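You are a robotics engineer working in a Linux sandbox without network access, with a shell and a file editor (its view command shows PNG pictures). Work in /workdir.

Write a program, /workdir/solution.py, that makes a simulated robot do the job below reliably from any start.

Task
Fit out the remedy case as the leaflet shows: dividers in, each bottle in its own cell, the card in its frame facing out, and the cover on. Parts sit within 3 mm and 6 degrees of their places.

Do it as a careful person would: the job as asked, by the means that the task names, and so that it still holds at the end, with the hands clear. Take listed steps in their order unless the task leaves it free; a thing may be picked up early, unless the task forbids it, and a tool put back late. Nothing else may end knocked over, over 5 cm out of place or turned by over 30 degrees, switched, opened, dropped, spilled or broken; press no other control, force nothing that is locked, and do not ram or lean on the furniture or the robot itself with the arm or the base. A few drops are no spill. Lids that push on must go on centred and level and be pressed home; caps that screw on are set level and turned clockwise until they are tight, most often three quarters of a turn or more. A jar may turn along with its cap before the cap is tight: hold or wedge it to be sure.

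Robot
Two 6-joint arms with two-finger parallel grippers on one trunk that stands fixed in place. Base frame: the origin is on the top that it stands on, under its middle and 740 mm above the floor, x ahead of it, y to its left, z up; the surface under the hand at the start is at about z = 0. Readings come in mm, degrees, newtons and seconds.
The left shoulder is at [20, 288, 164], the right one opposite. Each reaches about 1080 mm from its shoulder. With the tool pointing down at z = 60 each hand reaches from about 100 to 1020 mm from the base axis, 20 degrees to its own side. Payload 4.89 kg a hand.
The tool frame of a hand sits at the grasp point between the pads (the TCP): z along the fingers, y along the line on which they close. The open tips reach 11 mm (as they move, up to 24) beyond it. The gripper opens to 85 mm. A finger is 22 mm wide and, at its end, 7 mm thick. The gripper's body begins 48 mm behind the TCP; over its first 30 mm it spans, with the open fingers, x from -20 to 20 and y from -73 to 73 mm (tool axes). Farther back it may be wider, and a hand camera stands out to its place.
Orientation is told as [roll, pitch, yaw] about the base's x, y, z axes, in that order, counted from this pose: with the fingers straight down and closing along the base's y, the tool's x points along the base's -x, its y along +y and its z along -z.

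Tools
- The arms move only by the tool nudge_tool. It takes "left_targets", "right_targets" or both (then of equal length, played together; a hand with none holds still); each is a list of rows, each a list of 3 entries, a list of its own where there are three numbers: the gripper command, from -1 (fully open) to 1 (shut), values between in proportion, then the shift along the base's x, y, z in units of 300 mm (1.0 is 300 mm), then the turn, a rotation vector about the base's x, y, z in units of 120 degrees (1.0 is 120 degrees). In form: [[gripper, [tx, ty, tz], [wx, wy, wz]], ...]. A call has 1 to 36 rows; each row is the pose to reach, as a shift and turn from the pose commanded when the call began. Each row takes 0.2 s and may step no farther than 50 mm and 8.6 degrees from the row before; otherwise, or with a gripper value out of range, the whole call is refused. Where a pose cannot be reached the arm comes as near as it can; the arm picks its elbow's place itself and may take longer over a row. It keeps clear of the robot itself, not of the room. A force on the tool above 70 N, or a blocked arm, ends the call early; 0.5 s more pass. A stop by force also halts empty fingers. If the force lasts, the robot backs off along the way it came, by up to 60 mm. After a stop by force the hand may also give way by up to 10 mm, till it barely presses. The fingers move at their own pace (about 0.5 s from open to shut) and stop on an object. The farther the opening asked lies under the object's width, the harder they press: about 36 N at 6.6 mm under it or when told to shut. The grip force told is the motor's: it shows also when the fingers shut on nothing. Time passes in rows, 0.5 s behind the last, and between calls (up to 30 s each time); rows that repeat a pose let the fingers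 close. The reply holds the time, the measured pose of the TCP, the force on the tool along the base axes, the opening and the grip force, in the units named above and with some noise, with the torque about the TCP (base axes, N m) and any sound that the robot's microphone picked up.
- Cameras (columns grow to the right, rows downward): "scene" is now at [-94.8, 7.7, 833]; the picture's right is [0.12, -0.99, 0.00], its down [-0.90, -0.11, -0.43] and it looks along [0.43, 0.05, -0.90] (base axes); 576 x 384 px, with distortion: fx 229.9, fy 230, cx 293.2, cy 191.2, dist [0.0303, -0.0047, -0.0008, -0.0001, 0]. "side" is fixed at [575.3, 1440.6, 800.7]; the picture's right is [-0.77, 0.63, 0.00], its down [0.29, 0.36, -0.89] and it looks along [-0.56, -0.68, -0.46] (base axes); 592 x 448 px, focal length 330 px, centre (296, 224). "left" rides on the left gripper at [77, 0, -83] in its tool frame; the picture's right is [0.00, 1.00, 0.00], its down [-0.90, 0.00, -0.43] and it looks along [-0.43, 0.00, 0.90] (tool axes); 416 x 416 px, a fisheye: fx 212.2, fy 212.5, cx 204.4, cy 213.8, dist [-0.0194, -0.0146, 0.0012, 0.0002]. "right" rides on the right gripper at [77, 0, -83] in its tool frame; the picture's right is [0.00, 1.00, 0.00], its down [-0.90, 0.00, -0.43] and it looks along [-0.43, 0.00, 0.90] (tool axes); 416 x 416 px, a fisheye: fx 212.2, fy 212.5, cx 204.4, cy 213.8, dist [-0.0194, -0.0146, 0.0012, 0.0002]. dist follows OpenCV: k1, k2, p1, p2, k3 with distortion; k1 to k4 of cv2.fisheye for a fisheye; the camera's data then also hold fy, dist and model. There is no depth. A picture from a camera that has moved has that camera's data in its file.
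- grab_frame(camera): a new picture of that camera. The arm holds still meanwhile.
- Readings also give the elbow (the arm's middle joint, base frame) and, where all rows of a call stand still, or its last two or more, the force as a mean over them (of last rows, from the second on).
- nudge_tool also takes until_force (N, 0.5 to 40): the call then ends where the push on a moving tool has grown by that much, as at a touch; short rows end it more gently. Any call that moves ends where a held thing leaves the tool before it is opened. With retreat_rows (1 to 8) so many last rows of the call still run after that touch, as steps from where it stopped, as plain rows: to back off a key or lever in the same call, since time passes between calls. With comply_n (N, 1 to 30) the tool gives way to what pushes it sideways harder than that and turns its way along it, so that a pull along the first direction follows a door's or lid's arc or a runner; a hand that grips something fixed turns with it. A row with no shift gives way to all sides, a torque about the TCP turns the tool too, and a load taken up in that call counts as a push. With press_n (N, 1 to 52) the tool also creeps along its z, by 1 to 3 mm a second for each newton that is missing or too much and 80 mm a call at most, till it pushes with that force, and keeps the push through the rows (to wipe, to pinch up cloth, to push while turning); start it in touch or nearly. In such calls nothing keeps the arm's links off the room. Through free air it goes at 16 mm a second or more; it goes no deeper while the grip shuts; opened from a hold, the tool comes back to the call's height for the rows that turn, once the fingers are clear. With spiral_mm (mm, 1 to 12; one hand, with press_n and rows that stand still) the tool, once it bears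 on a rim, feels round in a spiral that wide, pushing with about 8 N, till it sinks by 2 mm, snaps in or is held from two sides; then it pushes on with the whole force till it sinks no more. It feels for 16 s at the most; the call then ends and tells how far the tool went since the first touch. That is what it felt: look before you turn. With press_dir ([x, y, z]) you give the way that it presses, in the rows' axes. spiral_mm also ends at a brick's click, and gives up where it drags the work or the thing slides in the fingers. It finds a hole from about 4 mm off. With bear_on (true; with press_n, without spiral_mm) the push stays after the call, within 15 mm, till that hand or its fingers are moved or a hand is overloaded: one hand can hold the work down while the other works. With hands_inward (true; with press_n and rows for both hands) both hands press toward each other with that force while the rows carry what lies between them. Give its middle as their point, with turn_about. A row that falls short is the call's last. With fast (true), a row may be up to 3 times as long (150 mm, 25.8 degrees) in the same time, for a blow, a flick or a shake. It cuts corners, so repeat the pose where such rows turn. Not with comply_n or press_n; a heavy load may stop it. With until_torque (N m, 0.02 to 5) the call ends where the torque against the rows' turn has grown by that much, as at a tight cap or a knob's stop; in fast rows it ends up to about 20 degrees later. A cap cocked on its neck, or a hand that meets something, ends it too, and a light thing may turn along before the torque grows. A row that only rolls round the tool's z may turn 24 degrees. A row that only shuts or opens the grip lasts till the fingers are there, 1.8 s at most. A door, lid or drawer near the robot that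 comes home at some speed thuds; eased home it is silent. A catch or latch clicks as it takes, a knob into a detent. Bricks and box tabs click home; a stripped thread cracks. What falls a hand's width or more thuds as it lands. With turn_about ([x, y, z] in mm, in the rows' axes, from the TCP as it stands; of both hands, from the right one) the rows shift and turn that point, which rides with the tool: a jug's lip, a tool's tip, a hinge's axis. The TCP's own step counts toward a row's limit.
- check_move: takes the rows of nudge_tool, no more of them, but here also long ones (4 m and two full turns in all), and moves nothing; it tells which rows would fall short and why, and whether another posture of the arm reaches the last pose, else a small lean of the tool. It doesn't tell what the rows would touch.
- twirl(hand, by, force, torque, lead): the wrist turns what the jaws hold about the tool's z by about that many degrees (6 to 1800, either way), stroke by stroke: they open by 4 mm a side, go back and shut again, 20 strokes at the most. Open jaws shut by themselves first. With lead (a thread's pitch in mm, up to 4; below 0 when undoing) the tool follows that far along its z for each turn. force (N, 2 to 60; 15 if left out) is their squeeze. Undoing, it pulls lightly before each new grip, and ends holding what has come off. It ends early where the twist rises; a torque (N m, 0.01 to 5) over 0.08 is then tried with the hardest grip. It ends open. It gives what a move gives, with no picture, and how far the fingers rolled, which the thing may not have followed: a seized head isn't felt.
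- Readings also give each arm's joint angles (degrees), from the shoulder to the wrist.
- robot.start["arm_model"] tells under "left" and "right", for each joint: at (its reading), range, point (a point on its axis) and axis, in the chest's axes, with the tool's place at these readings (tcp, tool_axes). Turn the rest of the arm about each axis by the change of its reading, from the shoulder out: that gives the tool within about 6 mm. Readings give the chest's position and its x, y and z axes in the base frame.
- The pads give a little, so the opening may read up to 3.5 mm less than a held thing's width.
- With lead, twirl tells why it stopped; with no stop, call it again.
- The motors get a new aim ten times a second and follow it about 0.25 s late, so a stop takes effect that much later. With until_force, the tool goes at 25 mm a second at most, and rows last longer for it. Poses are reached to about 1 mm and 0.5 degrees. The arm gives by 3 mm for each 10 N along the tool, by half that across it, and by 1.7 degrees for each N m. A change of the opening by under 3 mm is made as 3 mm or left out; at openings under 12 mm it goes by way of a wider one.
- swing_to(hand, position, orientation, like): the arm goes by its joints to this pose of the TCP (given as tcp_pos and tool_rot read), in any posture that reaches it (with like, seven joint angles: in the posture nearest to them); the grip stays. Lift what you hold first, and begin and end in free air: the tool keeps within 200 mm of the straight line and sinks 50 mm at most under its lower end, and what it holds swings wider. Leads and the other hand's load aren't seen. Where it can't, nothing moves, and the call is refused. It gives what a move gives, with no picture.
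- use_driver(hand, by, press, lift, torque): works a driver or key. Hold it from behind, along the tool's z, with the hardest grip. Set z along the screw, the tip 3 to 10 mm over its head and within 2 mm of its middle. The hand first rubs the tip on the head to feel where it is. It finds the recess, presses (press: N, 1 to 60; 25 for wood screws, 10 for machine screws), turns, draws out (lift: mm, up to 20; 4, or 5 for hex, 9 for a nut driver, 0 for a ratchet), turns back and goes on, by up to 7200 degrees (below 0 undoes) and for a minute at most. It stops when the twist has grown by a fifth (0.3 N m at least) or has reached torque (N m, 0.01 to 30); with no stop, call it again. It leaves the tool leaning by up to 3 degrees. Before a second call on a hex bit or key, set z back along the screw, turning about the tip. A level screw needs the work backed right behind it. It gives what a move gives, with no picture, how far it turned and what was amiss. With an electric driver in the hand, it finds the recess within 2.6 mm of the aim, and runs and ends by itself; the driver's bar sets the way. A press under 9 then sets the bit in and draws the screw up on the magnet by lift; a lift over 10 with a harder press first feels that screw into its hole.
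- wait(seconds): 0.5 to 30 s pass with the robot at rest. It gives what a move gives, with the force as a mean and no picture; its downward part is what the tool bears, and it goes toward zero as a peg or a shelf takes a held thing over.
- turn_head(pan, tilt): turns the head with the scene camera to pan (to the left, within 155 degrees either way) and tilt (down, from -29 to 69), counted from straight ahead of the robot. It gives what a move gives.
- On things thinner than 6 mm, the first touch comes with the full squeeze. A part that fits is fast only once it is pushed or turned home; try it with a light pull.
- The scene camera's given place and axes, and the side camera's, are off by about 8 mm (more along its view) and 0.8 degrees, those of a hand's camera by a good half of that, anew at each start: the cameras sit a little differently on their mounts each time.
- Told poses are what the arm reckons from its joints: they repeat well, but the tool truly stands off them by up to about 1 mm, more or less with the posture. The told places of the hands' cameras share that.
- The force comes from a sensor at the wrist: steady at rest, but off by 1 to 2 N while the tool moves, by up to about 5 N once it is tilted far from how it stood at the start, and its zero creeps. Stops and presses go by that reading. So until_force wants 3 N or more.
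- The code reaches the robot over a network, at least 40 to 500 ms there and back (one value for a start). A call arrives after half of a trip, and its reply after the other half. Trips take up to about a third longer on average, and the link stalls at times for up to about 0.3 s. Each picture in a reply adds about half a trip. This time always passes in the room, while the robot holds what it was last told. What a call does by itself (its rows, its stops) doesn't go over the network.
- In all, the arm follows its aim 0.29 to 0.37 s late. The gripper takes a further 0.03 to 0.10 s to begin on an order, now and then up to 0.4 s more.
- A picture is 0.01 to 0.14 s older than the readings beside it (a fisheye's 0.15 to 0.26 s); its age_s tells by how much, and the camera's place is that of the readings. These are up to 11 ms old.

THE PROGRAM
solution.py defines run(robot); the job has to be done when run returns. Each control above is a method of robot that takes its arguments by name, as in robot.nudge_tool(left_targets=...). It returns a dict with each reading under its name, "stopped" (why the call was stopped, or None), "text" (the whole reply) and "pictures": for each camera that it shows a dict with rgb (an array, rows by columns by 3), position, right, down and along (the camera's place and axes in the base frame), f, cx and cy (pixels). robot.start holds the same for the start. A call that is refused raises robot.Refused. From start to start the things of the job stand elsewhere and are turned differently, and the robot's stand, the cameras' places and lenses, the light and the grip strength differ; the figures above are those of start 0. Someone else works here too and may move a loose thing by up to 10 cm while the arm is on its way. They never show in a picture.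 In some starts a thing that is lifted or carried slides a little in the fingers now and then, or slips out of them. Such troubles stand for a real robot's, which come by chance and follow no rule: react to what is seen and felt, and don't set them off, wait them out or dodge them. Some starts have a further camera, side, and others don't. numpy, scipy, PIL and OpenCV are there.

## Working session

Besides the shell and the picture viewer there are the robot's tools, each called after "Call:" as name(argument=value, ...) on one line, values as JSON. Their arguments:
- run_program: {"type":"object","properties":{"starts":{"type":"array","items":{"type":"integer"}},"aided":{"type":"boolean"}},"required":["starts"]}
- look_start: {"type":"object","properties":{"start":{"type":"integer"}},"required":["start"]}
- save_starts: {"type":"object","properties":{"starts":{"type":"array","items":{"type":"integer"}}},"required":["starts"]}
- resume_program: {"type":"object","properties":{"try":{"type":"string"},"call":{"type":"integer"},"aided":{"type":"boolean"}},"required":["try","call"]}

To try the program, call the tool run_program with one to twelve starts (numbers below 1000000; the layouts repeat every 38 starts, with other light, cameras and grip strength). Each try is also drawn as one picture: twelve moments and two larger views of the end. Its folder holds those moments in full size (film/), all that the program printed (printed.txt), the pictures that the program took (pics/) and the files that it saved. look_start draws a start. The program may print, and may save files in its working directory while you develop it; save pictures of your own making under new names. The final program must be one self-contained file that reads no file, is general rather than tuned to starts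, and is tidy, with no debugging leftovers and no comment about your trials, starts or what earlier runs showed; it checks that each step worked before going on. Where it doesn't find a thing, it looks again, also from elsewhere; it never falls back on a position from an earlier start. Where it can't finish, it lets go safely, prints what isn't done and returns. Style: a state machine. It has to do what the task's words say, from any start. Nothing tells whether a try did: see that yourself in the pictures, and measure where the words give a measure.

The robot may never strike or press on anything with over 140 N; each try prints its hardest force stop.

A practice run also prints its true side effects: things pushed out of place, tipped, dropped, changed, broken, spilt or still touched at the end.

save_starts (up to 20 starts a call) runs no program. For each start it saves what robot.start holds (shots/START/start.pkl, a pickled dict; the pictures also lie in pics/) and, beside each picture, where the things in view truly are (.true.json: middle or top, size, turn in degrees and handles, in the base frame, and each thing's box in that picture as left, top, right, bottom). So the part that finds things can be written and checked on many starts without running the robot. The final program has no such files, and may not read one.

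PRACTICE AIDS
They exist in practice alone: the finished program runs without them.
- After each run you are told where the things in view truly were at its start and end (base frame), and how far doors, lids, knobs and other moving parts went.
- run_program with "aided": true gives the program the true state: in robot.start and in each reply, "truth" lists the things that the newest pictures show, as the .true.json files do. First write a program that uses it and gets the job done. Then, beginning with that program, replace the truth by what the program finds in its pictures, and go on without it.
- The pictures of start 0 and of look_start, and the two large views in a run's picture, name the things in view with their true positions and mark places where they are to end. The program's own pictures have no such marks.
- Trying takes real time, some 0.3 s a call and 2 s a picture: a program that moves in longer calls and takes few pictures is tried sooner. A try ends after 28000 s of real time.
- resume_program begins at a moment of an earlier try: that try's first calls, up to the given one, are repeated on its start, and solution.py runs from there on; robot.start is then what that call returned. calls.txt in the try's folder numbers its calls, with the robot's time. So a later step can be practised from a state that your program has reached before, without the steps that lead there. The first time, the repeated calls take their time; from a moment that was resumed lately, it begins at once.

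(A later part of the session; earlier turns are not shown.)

Call:
run_program(starts=[88,89,90,91,92,93,94,95,96,97,98,99], aided=true)

```text
start 88: the program ran to its end; ended at 1096 s after 507 calls; force stops 0; side effects: none; picture: runs/036_start88/film.png
truly, at the start (base frame, mm): walnut remedy case middle [290.0, 110.0, 24.0], turned -94.0 degrees; long divider middle [397.0, 363.0, 22.0], turned -94.0 degrees; long divider middle [433.0, 361.0, 22.0], turned -94.0 degrees; short divider middle [289.0, 370.0, 22.0], turned -94.0 degrees; short divider middle [325.0, 368.0, 22.0], turned -94.0 degrees; short divider middle [361.0, 365.0, 22.0], turned -94.0 degrees; yarrow dropper bottle middle [404.0, -64.0, 52.0], turned -114.0 degrees; arnica dropper bottle middle [159.0, 210.0, 52.0], turned -73.0 degrees; valerian dropper bottle middle [313.0, -202.0, 52.0], turned 102.0 degrees; nettle dropper bottle middle [122.0, -172.0, 52.0], turned 74.0 degrees; sage spray bottle middle [74.0, 45.0, 47.0], turned -63.0 degrees; chamomile spray bottle middle [477.0, -108.0, 47.0], turned 3.0 degrees; hawthorn spray bottle middle [221.0, -39.0, 47.0], turned 88.0 degrees; juniper spray bottle middle [183.0, -259.0, 47.0], turned -174.0 degrees; skullcap pill bottle middle [127.0, 109.0, 35.0], turned -9.0 degrees; fennel pill bottle middle [452.0, -167.0, 35.0], turned -61.0 degrees
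truly, at the end (base frame, mm): walnut remedy case middle [287.0, 108.0, 24.0], turned -94.0 degrees; long divider middle [269.0, 109.0, 24.0], turned -94.0 degrees; long divider middle [312.0, 106.0, 24.0], turned -94.0 degrees; short divider middle [294.0, 151.0, 24.0], turned 176.0 degrees; short divider middle [287.0, 64.0, 24.0], turned 176.0 degrees; short divider middle [290.0, 108.0, 24.0], turned 176.0 degrees; yarrow dropper bottle middle [339.0, 169.0, 60.0], turned -91.0 degrees; arnica dropper bottle middle [336.0, 126.0, 60.0], turned -108.0 degrees; valerian dropper bottle middle [333.0, 81.0, 60.0], turned 97.0 degrees; nettle dropper bottle middle [330.0, 38.0, 60.0], turned 79.0 degrees; sage spray bottle middle [296.0, 173.0, 55.0], turned 37.0 degrees; chamomile spray bottle middle [293.0, 129.0, 55.0], turned -2.0 degrees; hawthorn spray bottle middle [289.0, 85.0, 55.0], turned 99.0 degrees; juniper spray bottle middle [285.0, 42.0, 55.0], turned -148.0 degrees; skullcap pill bottle middle [251.0, 175.0, 43.0], turned 17.0 degrees; fennel pill bottle middle [248.0, 133.0, 43.0], turned -65.0 degrees
The case is fitted out.
calls 507 real 2154 cpu 117 tries 4111111111111111111

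start 89: the program ran to its end; ended at 1048 s after 588 calls; force stops 0; side effects: none; picture: runs/036_start89/film.png
truly, at the start (base frame, mm): walnut remedy case middle [275.0, 50.0, 24.0], turned -88.0 degrees; long divider middle [390.0, 298.0, 22.0], turned -70.0 degrees; long divider middle [424.0, 310.0, 22.0], turned -70.0 degrees; short divider middle [288.0, 261.0, 22.0], turned -70.0 degrees; short divider middle [322.0, 273.0, 22.0], turned -70.0 degrees; short divider middle [356.0, 285.0, 22.0], turned -70.0 degrees; yarrow dropper bottle middle [294.0, -222.0, 52.0], turned -59.0 degrees; arnica dropper bottle middle [420.0, -347.0, 52.0], turned -32.0 degrees; valerian dropper bottle middle [157.0, -34.0, 52.0], turned -8.0 degrees; nettle dropper bottle middle [92.0, -72.0, 52.0], turned 95.0 degrees; sage spray bottle middle [55.0, -186.0, 47.0], turned -159.0 degrees; chamomile spray bottle middle [400.0, -117.0, 47.0], turned -164.0 degrees; hawthorn spray bottle middle [460.0, -181.0, 47.0], turned -148.0 degrees; juniper spray bottle middle [293.0, -143.0, 47.0], turned 137.0 degrees; skullcap pill bottle middle [178.0, -220.0, 35.0], turned -16.0 degrees; fennel pill bottle middle [204.0, -87.0, 35.0], turned -90.0 degrees
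truly, at the end (base frame, mm): walnut remedy case middle [283.0, 45.0, 24.0], turned -87.0 degrees; long divider middle [265.0, 43.0, 24.0], turned -87.0 degrees; long divider middle [309.0, 46.0, 24.0], turned -87.0 degrees; short divider middle [285.0, 89.0, 24.0], turned 3.0 degrees; short divider middle [290.0, 0.0, 24.0], turned 3.0 degrees; short divider middle [287.0, 44.0, 24.0], turned 3.0 degrees; yarrow dropper bottle middle [327.0, 112.0, 60.0], turned -26.0 degrees; arnica dropper bottle middle [329.0, 69.0, 60.0], turned 47.0 degrees; valerian dropper bottle middle [332.0, 25.0, 60.0], turned -5.0 degrees; nettle dropper bottle middle [336.0, -17.0, 60.0], turned 79.0 degrees; sage spray bottle middle [283.0, 110.0, 55.0], turned 144.0 degrees; chamomile spray bottle middle [286.0, 65.0, 55.0], turned -146.0 degrees; hawthorn spray bottle middle [289.0, 22.0, 55.0], turned 156.0 degrees; juniper spray bottle middle [292.0, -21.0, 55.0], turned 155.0 degrees; skullcap pill bottle middle [240.0, 108.0, 43.0], turned -43.0 degrees; fennel pill bottle middle [241.0, 64.0, 43.0], turned 144.0 degrees
The case is fitted out.
calls 588 real 2121 cpu 131 tries 2111311111111171111

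start 90: the program ran to its end; ended at 983 s after 490 calls; force stops 0; side effects: none; picture: runs/036_start90/film.png
truly, at the start (base frame, mm): walnut remedy case middle [221.0, 179.0, 24.0], turned -16.0 degrees; long divider middle [325.0, 422.0, 22.0], turned -68.0 degrees; long divider middle [358.0, 436.0, 22.0], turned -68.0 degrees; short divider middle [225.0, 381.0, 22.0], turned -68.0 degrees; short divider middle [258.0, 395.0, 22.0], turned -68.0 degrees; short divider middle [291.0, 409.0, 22.0], turned -68.0 degrees; yarrow dropper bottle middle [408.0, -93.0, 52.0], turned -75.0 degrees; arnica dropper bottle middle [417.0, -2.0, 52.0], turned -108.0 degrees; valerian dropper bottle middle [253.0, -1.0, 52.0], turned 169.0 degrees; nettle dropper bottle middle [362.0, -155.0, 52.0], turned 101.0 degrees; sage spray bottle middle [593.0, -131.0, 47.0], turned 7.0 degrees; chamomile spray bottle middle [408.0, -232.0, 47.0], turned 21.0 degrees; hawthorn spray bottle middle [56.0, -120.0, 47.0], turned 79.0 degrees; juniper spray bottle middle [547.0, 1.0, 47.0], turned -2.0 degrees; skullcap pill bottle middle [463.0, -117.0, 35.0], turned -87.0 degrees; fennel pill bottle middle [527.0, -115.0, 35.0], turned 78.0 degrees
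truly, at the end (base frame, mm): walnut remedy case middle [214.0, 176.0, 24.0], turned -17.0 degrees; long divider middle [209.0, 158.0, 24.0], turned 163.0 degrees; long divider middle [222.0, 200.0, 24.0], turned 163.0 degrees; short divider middle [173.0, 192.0, 24.0], turned -107.0 degrees; short divider middle [257.0, 166.0, 24.0], turned -107.0 degrees; short divider middle [215.0, 180.0, 24.0], turned -107.0 degrees; yarrow dropper bottle middle [167.0, 240.0, 60.0], turned -41.0 degrees; arnica dropper bottle middle [208.0, 227.0, 60.0], turned -81.0 degrees; valerian dropper bottle middle [250.0, 214.0, 60.0], turned -163.0 degrees; nettle dropper bottle middle [291.0, 201.0, 60.0], turned 128.0 degrees; sage spray bottle middle [153.0, 198.0, 55.0], turned 84.0 degrees; chamomile spray bottle middle [194.0, 187.0, 55.0], turned 4.0 degrees; hawthorn spray bottle middle [237.0, 174.0, 55.0], turned 93.0 degrees; juniper spray bottle middle [278.0, 158.0, 55.0], turned 56.0 degrees; skullcap pill bottle middle [141.0, 157.0, 43.0], turned -149.0 degrees; fennel pill bottle middle [181.0, 144.0, 43.0], turned 66.0 degrees
The case is fitted out.
calls 490 real 1988 cpu 109 tries 1111111111111111311

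start 91: the program ran to its end; ended at 875 s after 470 calls; force stops 0; side effects: none; picture: runs/036_start91/film.png
truly, at the start (base frame, mm): walnut remedy case middle [261.0, -4.0, 24.0], turned -93.0 degrees; long divider middle [246.0, 207.0, 22.0], turned -88.0 degrees; long divider middle [282.0, 208.0, 22.0], turned -88.0 degrees; short divider middle [138.0, 204.0, 22.0], turned -88.0 degrees; short divider middle [174.0, 205.0, 22.0], turned -88.0 degrees; short divider middle [210.0, 206.0, 22.0], turned -88.0 degrees; yarrow dropper bottle middle [5.0, -120.0, 52.0], turned -132.0 degrees; arnica dropper bottle middle [140.0, -39.0, 52.0], turned -104.0 degrees; valerian dropper bottle middle [346.0, -239.0, 52.0], turned -32.0 degrees; nettle dropper bottle middle [206.0, -376.0, 52.0], turned 150.0 degrees; sage spray bottle middle [183.0, -190.0, 47.0], turned -129.0 degrees; chamomile spray bottle middle [225.0, -293.0, 47.0], turned -178.0 degrees; hawthorn spray bottle middle [277.0, -311.0, 47.0], turned 7.0 degrees; juniper spray bottle middle [450.0, -147.0, 47.0], turned 120.0 degrees; skullcap pill bottle middle [320.0, -141.0, 35.0], turned 105.0 degrees; fennel pill bottle middle [270.0, -219.0, 35.0], turned 61.0 degrees
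truly, at the end (base frame, mm): walnut remedy case middle [267.0, -10.0, 24.0], turned -93.0 degrees; long divider middle [249.0, -9.0, 24.0], turned -93.0 degrees; long divider middle [293.0, -12.0, 24.0], turned -93.0 degrees; short divider middle [273.0, 34.0, 24.0], turned -3.0 degrees; short divider middle [269.0, -54.0, 24.0], turned -3.0 degrees; short divider middle [271.0, -11.0, 24.0], turned -3.0 degrees; yarrow dropper bottle middle [318.0, 54.0, 60.0], turned -149.0 degrees; arnica dropper bottle middle [316.0, 9.0, 60.0], turned -77.0 degrees; valerian dropper bottle middle [314.0, -35.0, 60.0], turned 11.0 degrees; nettle dropper bottle middle [311.0, -79.0, 60.0], turned -152.0 degrees; chamomile spray bottle middle [272.0, 11.0, 55.0], turned -165.0 degrees; hawthorn spray bottle middle [269.0, -32.0, 55.0], turned 20.0 degrees; juniper spray bottle middle [267.0, -77.0, 55.0], turned 118.0 degrees; skullcap pill bottle middle [230.0, 57.0, 43.0], turned 133.0 degrees; ginger pill bottle middle [225.0, -30.0, 43.0], turned 155.0 degrees; cayenne pill bottle middle [223.0, -74.0, 43.0], turned 6.0 degrees
The case is fitted out.
calls 470 real 1891 cpu 110 tries 1111111111111111111

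start 92: the program ran to its end; ended at 1064 s after 530 calls; force stops 0; side effects: none; picture: runs/036_start92/film.png
truly, at the start (base frame, mm): walnut remedy case middle [191.0, 73.0, 24.0], turned 160.0 degrees; long divider middle [445.0, 299.0, 22.0], turned -90.0 degrees; long divider middle [481.0, 299.0, 22.0], turned -90.0 degrees; short divider middle [337.0, 298.0, 22.0], turned -90.0 degrees; short divider middle [373.0, 298.0, 22.0], turned -90.0 degrees; short divider middle [409.0, 299.0, 22.0], turned -90.0 degrees; yarrow dropper bottle middle [351.0, -130.0, 52.0], turned 58.0 degrees; arnica dropper bottle middle [444.0, -117.0, 52.0], turned -56.0 degrees; valerian dropper bottle middle [80.0, -150.0, 52.0], turned -71.0 degrees; nettle dropper bottle middle [253.0, -120.0, 52.0], turned -174.0 degrees; sage spray bottle middle [325.0, -336.0, 47.0], turned 0.0 degrees; chamomile spray bottle middle [509.0, -130.0, 47.0], turned 12.0 degrees; hawthorn spray bottle middle [323.0, -241.0, 47.0], turned 38.0 degrees; juniper spray bottle middle [354.0, 23.0, 47.0], turned -6.0 degrees; skullcap pill bottle middle [480.0, -223.0, 35.0], turned 41.0 degrees; fennel pill bottle middle [379.0, -329.0, 35.0], turned -176.0 degrees
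truly, at the end (base frame, mm): walnut remedy case middle [182.0, 71.0, 24.0], turned 160.0 degrees; long divider middle [189.0, 88.0, 24.0], turned 160.0 degrees; long divider middle [173.0, 47.0, 24.0], turned 160.0 degrees; short divider middle [222.0, 52.0, 24.0], turned -110.0 degrees; short divider middle [139.0, 82.0, 24.0], turned -110.0 degrees; short divider middle [181.0, 67.0, 24.0], turned -110.0 degrees; yarrow dropper bottle middle [227.0, 3.0, 60.0], turned 52.0 degrees; arnica dropper bottle middle [186.0, 18.0, 60.0], turned -62.0 degrees; valerian dropper bottle middle [145.0, 35.0, 60.0], turned -46.0 degrees; nettle dropper bottle middle [104.0, 48.0, 60.0], turned 75.0 degrees; sage spray bottle middle [243.0, 44.0, 55.0], turned 70.0 degrees; chamomile spray bottle middle [201.0, 59.0, 55.0], turned 22.0 degrees; hawthorn spray bottle middle [160.0, 75.0, 55.0], turned 47.0 degrees; juniper spray bottle middle [119.0, 91.0, 55.0], turned 63.0 degrees; skullcap pill bottle middle [258.0, 86.0, 43.0], turned 72.0 degrees; fennel pill bottle middle [217.0, 101.0, 43.0], turned -137.0 degrees
The case is fitted out.
calls 530 real 2217 cpu 123 tries 1111111111111111113

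start 93: the program ran to its end; ended at 1108 s after 604 calls; force stops 0; side effects: none; picture: runs/036_start93/film.png
truly, at the start (base frame, mm): walnut remedy case middle [281.0, 129.0, 24.0], turned -87.0 degrees; long divider middle [339.0, 424.0, 22.0], turned -66.0 degrees; long divider middle [372.0, 439.0, 22.0], turned -66.0 degrees; short divider middle [240.0, 381.0, 22.0], turned -66.0 degrees; short divider middle [273.0, 395.0, 22.0], turned -66.0 degrees; short divider middle [306.0, 410.0, 22.0], turned -66.0 degrees; yarrow dropper bottle middle [414.0, -6.0, 52.0], turned -173.0 degrees; arnica dropper bottle middle [383.0, -249.0, 52.0], turned 38.0 degrees; valerian dropper bottle middle [139.0, -153.0, 52.0], turned -93.0 degrees; nettle dropper bottle middle [432.0, -88.0, 52.0], turned -157.0 degrees; sage spray bottle middle [297.0, -131.0, 47.0], turned 63.0 degrees; chamomile spray bottle middle [309.0, -54.0, 47.0], turned 37.0 degrees; hawthorn spray bottle middle [305.0, -194.0, 47.0], turned -59.0 degrees; juniper spray bottle middle [479.0, 4.0, 47.0], turned -129.0 degrees; skullcap pill bottle middle [301.0, -268.0, 35.0], turned 80.0 degrees; fennel pill bottle middle [101.0, -20.0, 35.0], turned -49.0 degrees
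truly, at the end (base frame, mm): walnut remedy case middle [287.0, 129.0, 24.0], turned -87.0 degrees; long divider middle [269.0, 128.0, 24.0], turned 93.0 degrees; long divider middle [313.0, 130.0, 24.0], turned -87.0 degrees; short divider middle [289.0, 173.0, 24.0], turned 3.0 degrees; short divider middle [293.0, 85.0, 24.0], turned 3.0 degrees; short divider middle [291.0, 129.0, 24.0], turned 3.0 degrees; yarrow dropper bottle middle [332.0, 197.0, 60.0], turned -170.0 degrees; arnica dropper bottle middle [335.0, 153.0, 60.0], turned 41.0 degrees; valerian dropper bottle middle [336.0, 109.0, 60.0], turned -76.0 degrees; nettle dropper bottle middle [339.0, 65.0, 60.0], turned -170.0 degrees; sage spray bottle middle [287.0, 195.0, 55.0], turned 95.0 degrees; chamomile spray bottle middle [291.0, 151.0, 55.0], turned 39.0 degrees; hawthorn spray bottle middle [292.0, 107.0, 55.0], turned -41.0 degrees; juniper spray bottle middle [294.0, 64.0, 55.0], turned -142.0 degrees; skullcap pill bottle middle [244.0, 193.0, 43.0], turned 112.0 degrees; fennel pill bottle middle [246.0, 148.0, 43.0], turned -152.0 degrees
The case is fitted out.
calls 604 real 2298 cpu 113 tries 1111111111111111121

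start 94: the program ran to its end; ended at 859 s after 453 calls; force stops 0; side effects: none; picture: runs/036_start94/film.png
truly, at the start (base frame, mm): walnut remedy case middle [319.0, -16.0, 24.0], turned -88.0 degrees; long divider middle [356.0, 234.0, 22.0], turned -66.0 degrees; long divider middle [389.0, 249.0, 22.0], turned -66.0 degrees; short divider middle [257.0, 190.0, 22.0], turned -66.0 degrees; short divider middle [290.0, 205.0, 22.0], turned -66.0 degrees; short divider middle [323.0, 220.0, 22.0], turned -66.0 degrees; yarrow dropper bottle middle [151.0, 48.0, 52.0], turned 96.0 degrees; arnica dropper bottle middle [527.0, -286.0, 52.0], turned 17.0 degrees; valerian dropper bottle middle [391.0, -373.0, 52.0], turned -121.0 degrees; nettle dropper bottle middle [244.0, -154.0, 52.0], turned -63.0 degrees; sage spray bottle middle [183.0, -80.0, 47.0], turned -36.0 degrees; chamomile spray bottle middle [82.0, -230.0, 47.0], turned 176.0 degrees; hawthorn spray bottle middle [313.0, -164.0, 47.0], turned -116.0 degrees; juniper spray bottle middle [47.0, -142.0, 47.0], turned -110.0 degrees; skullcap pill bottle middle [507.0, -216.0, 35.0], turned 93.0 degrees; fennel pill bottle middle [334.0, -249.0, 35.0], turned 28.0 degrees
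truly, at the end (base frame, mm): walnut remedy case middle [325.0, -15.0, 24.0], turned -88.0 degrees; long divider middle [307.0, -16.0, 24.0], turned -88.0 degrees; long divider middle [351.0, -14.0, 24.0], turned 92.0 degrees; short divider middle [327.0, 29.0, 24.0], turned 2.0 degrees; short divider middle [331.0, -59.0, 24.0], turned 2.0 degrees; short divider middle [329.0, -15.0, 24.0], turned 2.0 degrees; yarrow dropper bottle middle [370.0, 52.0, 60.0], turned 113.0 degrees; arnica dropper bottle middle [371.0, 8.0, 60.0], turned 79.0 degrees; valerian dropper bottle middle [373.0, -35.0, 60.0], turned -44.0 degrees; nettle dropper bottle middle [375.0, -79.0, 60.0], turned -1.0 degrees; sage spray bottle middle [326.0, 50.0, 55.0], turned -78.0 degrees; chamomile spray bottle middle [328.0, 8.0, 55.0], turned -152.0 degrees; hawthorn spray bottle middle [328.0, -37.0, 55.0], turned -98.0 degrees; fennel pill bottle middle [283.0, 6.0, 43.0], turned 46.0 degrees; ginger pill bottle middle [285.0, -38.0, 43.0], turned -87.0 degrees; first aid card middle [251.0, -17.0, 35.0], turned -88.0 degrees
The case is fitted out.
calls 453 real 1831 cpu 112 tries 1111111111111111111

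start 95: the program ran to its end; ended at 1205 s after 578 calls; force stops 0; side effects: none; picture: runs/036_start95/film.png
truly, at the start (base frame, mm): walnut remedy case middle [277.0, 96.0, 24.0], turned -89.0 degrees; long divider middle [344.0, 368.0, 22.0], turned -71.0 degrees; long divider middle [378.0, 380.0, 22.0], turned -71.0 degrees; short divider middle [242.0, 333.0, 22.0], turned -71.0 degrees; short divider middle [276.0, 344.0, 22.0], turned -71.0 degrees; short divider middle [310.0, 356.0, 22.0], turned -71.0 degrees; yarrow dropper bottle middle [421.0, -79.0, 52.0], turned 99.0 degrees; arnica dropper bottle middle [276.0, -277.0, 52.0], turned 122.0 degrees; valerian dropper bottle middle [416.0, -165.0, 52.0], turned -81.0 degrees; nettle dropper bottle middle [143.0, 136.0, 52.0], turned -122.0 degrees; sage spray bottle middle [527.0, -84.0, 47.0], turned -74.0 degrees; chamomile spray bottle middle [113.0, -238.0, 47.0], turned 62.0 degrees; hawthorn spray bottle middle [96.0, 29.0, 47.0], turned 165.0 degrees; juniper spray bottle middle [152.0, 47.0, 47.0], turned -90.0 degrees; skullcap pill bottle middle [495.0, -266.0, 35.0], turned -72.0 degrees; fennel pill bottle middle [344.0, -90.0, 35.0], turned -53.0 degrees
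truly, at the end (base frame, mm): walnut remedy case middle [272.0, 253.0, 47.0], turned 32.0 degrees; long divider middle [283.0, 232.0, 55.0], turned -144.0 degrees; long divider middle [259.0, 272.0, 57.0], turned 32.0 degrees; short divider middle [239.0, 326.0, 34.0], turned -71.0 degrees; short divider middle [310.0, 275.0, 62.0], turned -58.0 degrees; short divider middle [274.0, 250.0, 67.0], turned 122.0 degrees; yarrow dropper bottle middle [421.0, -79.0, 52.0], turned 99.0 degrees; arnica dropper bottle middle [276.0, -277.0, 52.0], turned 122.0 degrees; valerian dropper bottle middle [416.0, -165.0, 52.0], turned -81.0 degrees; nettle dropper bottle middle [143.0, 136.0, 52.0], turned -122.0 degrees; sage spray bottle middle [527.0, -84.0, 47.0], turned -74.0 degrees; chamomile spray bottle middle [113.0, -238.0, 47.0], turned 62.0 degrees; hawthorn spray bottle middle [96.0, 29.0, 47.0], turned 165.0 degrees; juniper spray bottle middle [152.0, 47.0, 47.0], turned -90.0 degrees; skullcap pill bottle middle [495.0, -266.0, 35.0], turned -72.0 degrees; fennel pill bottle middle [344.0, -90.0, 35.0], turned -53.0 degrees
Not done: short divider 2, short divider 3, red dropper bottle, yellow dropper bottle, blue dropper bottle, green dropper bottle, green spray bottle, yellow spray bottle, red spray bottle, blue spray bottle, blue pill bottle, green pill bottle, yellow pill bottle, red pill bottle, card, cover
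calls 578 real 2459 cpu 299 tries 1149000000000000000

start 96: the program ran to its end; ended at 1111 s after 479 calls; force stops 0; side effects: none; picture: runs/036_start96/film.png
truly, at the start (base frame, mm): walnut remedy case middle [160.0, 140.0, 24.0], turned -16.0 degrees; long divider middle [361.0, 388.0, 22.0], turned -108.0 degrees; long divider middle [395.0, 377.0, 22.0], turned -108.0 degrees; short divider middle [258.0, 423.0, 22.0], turned -108.0 degrees; short divider middle [293.0, 411.0, 22.0], turned -108.0 degrees; short divider middle [327.0, 400.0, 22.0], turned -108.0 degrees; yarrow dropper bottle middle [462.0, -79.0, 52.0], turned 158.0 degrees; arnica dropper bottle middle [499.0, -241.0, 52.0], turned 114.0 degrees; valerian dropper bottle middle [542.0, -20.0, 52.0], turned 73.0 degrees; nettle dropper bottle middle [417.0, -139.0, 52.0], turned -19.0 degrees; sage spray bottle middle [502.0, -157.0, 47.0], turned -43.0 degrees; chamomile spray bottle middle [384.0, 239.0, 47.0], turned -129.0 degrees; hawthorn spray bottle middle [198.0, -30.0, 47.0], turned -158.0 degrees; juniper spray bottle middle [385.0, 145.0, 47.0], turned -9.0 degrees; skullcap pill bottle middle [112.0, -62.0, 35.0], turned -42.0 degrees; fennel pill bottle middle [224.0, -219.0, 35.0], turned -22.0 degrees
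truly, at the end (base frame, mm): walnut remedy case middle [157.0, 140.0, 24.0], turned -16.0 degrees; long divider middle [152.0, 123.0, 24.0], turned 164.0 degrees; long divider middle [164.0, 165.0, 24.0], turned 164.0 degrees; short divider middle [115.0, 156.0, 24.0], turned -106.0 degrees; short divider middle [200.0, 132.0, 24.0], turned -106.0 degrees; short divider middle [158.0, 144.0, 24.0], turned 74.0 degrees; yarrow dropper bottle middle [106.0, 204.0, 60.0], turned -158.0 degrees; arnica dropper bottle middle [148.0, 192.0, 60.0], turned 128.0 degrees; valerian dropper bottle middle [191.0, 180.0, 60.0], turned 58.0 degrees; nettle dropper bottle middle [233.0, 168.0, 60.0], turned -20.0 degrees; sage spray bottle middle [95.0, 162.0, 55.0], turned 17.0 degrees; chamomile spray bottle middle [136.0, 150.0, 55.0], turned -130.0 degrees; hawthorn spray bottle middle [179.0, 138.0, 55.0], turned -173.0 degrees; juniper spray bottle middle [220.0, 126.0, 55.0], turned -10.0 degrees; skullcap pill bottle middle [82.0, 118.0, 43.0], turned -57.0 degrees; fennel pill bottle middle [124.0, 107.0, 43.0], turned -8.0 degrees
The case is fitted out.
calls 479 real 2125 cpu 108 tries 1111211111111111111

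start 97: the program ran to its end; ended at 931 s after 456 calls; force stops 0; side effects: none; picture: runs/036_start97/film.png
truly, at the start (base frame, mm): walnut remedy case middle [291.0, 25.0, 24.0], turned -92.0 degrees; long divider middle [329.0, 288.0, 22.0], turned -107.0 degrees; long divider middle [363.0, 278.0, 22.0], turned -107.0 degrees; short divider middle [225.0, 319.0, 22.0], turned -107.0 degrees; short divider middle [260.0, 309.0, 22.0], turned -107.0 degrees; short divider middle [294.0, 299.0, 22.0], turned -107.0 degrees; yarrow dropper bottle middle [186.0, -118.0, 52.0], turned -173.0 degrees; arnica dropper bottle middle [370.0, -246.0, 52.0], turned -169.0 degrees; valerian dropper bottle middle [493.0, -250.0, 52.0], turned 171.0 degrees; nettle dropper bottle middle [280.0, -134.0, 52.0], turned -78.0 degrees; sage spray bottle middle [357.0, -359.0, 47.0], turned 157.0 degrees; chamomile spray bottle middle [453.0, 223.0, 47.0], turned 29.0 degrees; hawthorn spray bottle middle [125.0, -127.0, 47.0], turned 25.0 degrees; juniper spray bottle middle [249.0, -232.0, 47.0], turned 80.0 degrees; skullcap pill bottle middle [436.0, -147.0, 35.0], turned 154.0 degrees; fennel pill bottle middle [250.0, 186.0, 35.0], turned -57.0 degrees
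truly, at the end (base frame, mm): walnut remedy case middle [289.0, 25.0, 24.0], turned -92.0 degrees; long divider middle [271.0, 26.0, 24.0], turned -92.0 degrees; long divider middle [315.0, 24.0, 24.0], turned 88.0 degrees; short divider middle [295.0, 69.0, 24.0], turned 178.0 degrees; short divider middle [292.0, -19.0, 24.0], turned -2.0 degrees; short divider middle [293.0, 25.0, 24.0], turned 178.0 degrees; yarrow dropper bottle middle [339.0, 89.0, 60.0], turned -176.0 degrees; arnica dropper bottle middle [337.0, 45.0, 60.0], turned -112.0 degrees; valerian dropper bottle middle [335.0, 1.0, 60.0], turned -131.0 degrees; nettle dropper bottle middle [333.0, -43.0, 60.0], turned -51.0 degrees; sage spray bottle middle [295.0, 90.0, 55.0], turned 169.0 degrees; chamomile spray bottle middle [293.0, 47.0, 55.0], turned 27.0 degrees; hawthorn spray bottle middle [291.0, 2.0, 55.0], turned 23.0 degrees; juniper spray bottle middle [289.0, -41.0, 55.0], turned 108.0 degrees; skullcap pill bottle middle [250.0, 92.0, 43.0], turned 137.0 degrees; fennel pill bottle middle [249.0, 48.0, 43.0], turned -75.0 degrees
The case is fitted out.
calls 456 real 1923 cpu 115 tries 1111111111111111111

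start 98: the program ran to its end; ended at 884 s after 452 calls; force stops 0; side effects: none; picture: runs/036_start98/film.png
truly, at the start (base frame, mm): walnut remedy case middle [174.0, 64.0, 24.0], turned -95.0 degrees; long divider middle [368.0, 320.0, 22.0], turned -106.0 degrees; long divider middle [402.0, 309.0, 22.0], turned -106.0 degrees; short divider middle [264.0, 350.0, 22.0], turned -106.0 degrees; short divider middle [299.0, 340.0, 22.0], turned -106.0 degrees; short divider middle [333.0, 330.0, 22.0], turned -106.0 degrees; yarrow dropper bottle middle [255.0, -309.0, 52.0], turned 86.0 degrees; arnica dropper bottle middle [144.0, -114.0, 52.0], turned -47.0 degrees; valerian dropper bottle middle [401.0, -177.0, 52.0], turned 28.0 degrees; nettle dropper bottle middle [246.0, -149.0, 52.0], turned 59.0 degrees; sage spray bottle middle [382.0, -113.0, 47.0], turned -125.0 degrees; chamomile spray bottle middle [320.0, 161.0, 47.0], turned 101.0 degrees; hawthorn spray bottle middle [446.0, -249.0, 47.0], turned -93.0 degrees; juniper spray bottle middle [511.0, -58.0, 47.0], turned -56.0 degrees; skullcap pill bottle middle [335.0, -188.0, 35.0], turned -175.0 degrees; fennel pill bottle middle [316.0, -90.0, 35.0], turned -73.0 degrees
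truly, at the end (base frame, mm): walnut remedy case middle [169.0, 65.0, 24.0], turned -94.0 degrees; long divider middle [150.0, 66.0, 24.0], turned -94.0 degrees; long divider middle [194.0, 63.0, 24.0], turned 86.0 degrees; short divider middle [175.0, 108.0, 24.0], turned 176.0 degrees; short divider middle [169.0, 20.0, 24.0], turned 176.0 degrees; short divider middle [173.0, 65.0, 24.0], turned 176.0 degrees; yarrow dropper bottle middle [220.0, 128.0, 60.0], turned 142.0 degrees; arnica dropper bottle middle [217.0, 84.0, 60.0], turned -37.0 degrees; valerian dropper bottle middle [214.0, 40.0, 60.0], turned 69.0 degrees; nettle dropper bottle middle [211.0, -5.0, 60.0], turned 85.0 degrees; sage spray bottle middle [178.0, 130.0, 55.0], turned -159.0 degrees; chamomile spray bottle middle [174.0, 87.0, 55.0], turned 83.0 degrees; juniper spray bottle middle [167.0, -1.0, 55.0], turned -45.0 degrees; skullcap pill bottle middle [134.0, 133.0, 43.0], turned 166.0 degrees; fennel pill bottle middle [130.0, 89.0, 43.0], turned -62.0 degrees; ginger pill bottle middle [127.0, 45.0, 43.0], turned 38.0 degrees
The case is fitted out.
calls 452 real 1955 cpu 121 tries 1111111111111111111

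start 99: the program ran to its end; ended at 1156 s after 590 calls; force stops 0; side effects: none; picture: runs/036_start99/film.png
truly, at the start (base frame, mm): walnut remedy case middle [292.0, 163.0, 24.0], turned 93.0 degrees; long divider middle [323.0, 382.0, 22.0], turned -121.0 degrees; long divider middle [354.0, 364.0, 22.0], turned -121.0 degrees; short divider middle [231.0, 437.0, 22.0], turned -121.0 degrees; short divider middle [261.0, 419.0, 22.0], turned -121.0 degrees; short divider middle [292.0, 401.0, 22.0], turned -121.0 degrees; yarrow dropper bottle middle [173.0, -100.0, 52.0], turned 169.0 degrees; arnica dropper bottle middle [443.0, -60.0, 52.0], turned -163.0 degrees; valerian dropper bottle middle [253.0, -126.0, 52.0], turned -176.0 degrees; nettle dropper bottle middle [512.0, -15.0, 52.0], turned -121.0 degrees; sage spray bottle middle [161.0, -18.0, 47.0], turned -73.0 degrees; chamomile spray bottle middle [390.0, 14.0, 47.0], turned 116.0 degrees; hawthorn spray bottle middle [374.0, -90.0, 47.0], turned -120.0 degrees; juniper spray bottle middle [62.0, -133.0, 47.0], turned 64.0 degrees; skullcap pill bottle middle [343.0, -180.0, 35.0], turned 89.0 degrees; fennel pill bottle middle [162.0, 185.0, 35.0], turned -8.0 degrees
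truly, at the end (base frame, mm): walnut remedy case middle [288.0, 162.0, 24.0], turned 92.0 degrees; long divider middle [306.0, 163.0, 24.0], turned 92.0 degrees; long divider middle [262.0, 161.0, 24.0], turned -88.0 degrees; short divider middle [285.0, 118.0, 24.0], turned -177.0 degrees; short divider middle [282.0, 207.0, 24.0], turned -178.0 degrees; short divider middle [284.0, 163.0, 24.0], turned -178.0 degrees; arnica dropper bottle middle [241.0, 139.0, 60.0], turned -130.0 degrees; valerian dropper bottle middle [240.0, 183.0, 60.0], turned -144.0 degrees; nettle dropper bottle middle [238.0, 227.0, 60.0], turned -89.0 degrees; sage spray bottle middle [286.0, 98.0, 55.0], turned -131.0 degrees; chamomile spray bottle middle [284.0, 140.0, 55.0], turned 118.0 degrees; hawthorn spray bottle middle [283.0, 184.0, 55.0], turned -102.0 degrees; skullcap pill bottle middle [330.0, 98.0, 43.0], turned 76.0 degrees; fennel pill bottle middle [327.0, 142.0, 43.0], turned -36.0 degrees; cayenne pill bottle middle [325.0, 231.0, 43.0], turned 180.0 degrees; walnut case cover middle [284.0, 162.0, 92.0], turned -87.0 degrees
The case is fitted out.
calls 590 real 2198 cpu 131 tries 1111111111111111131
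```

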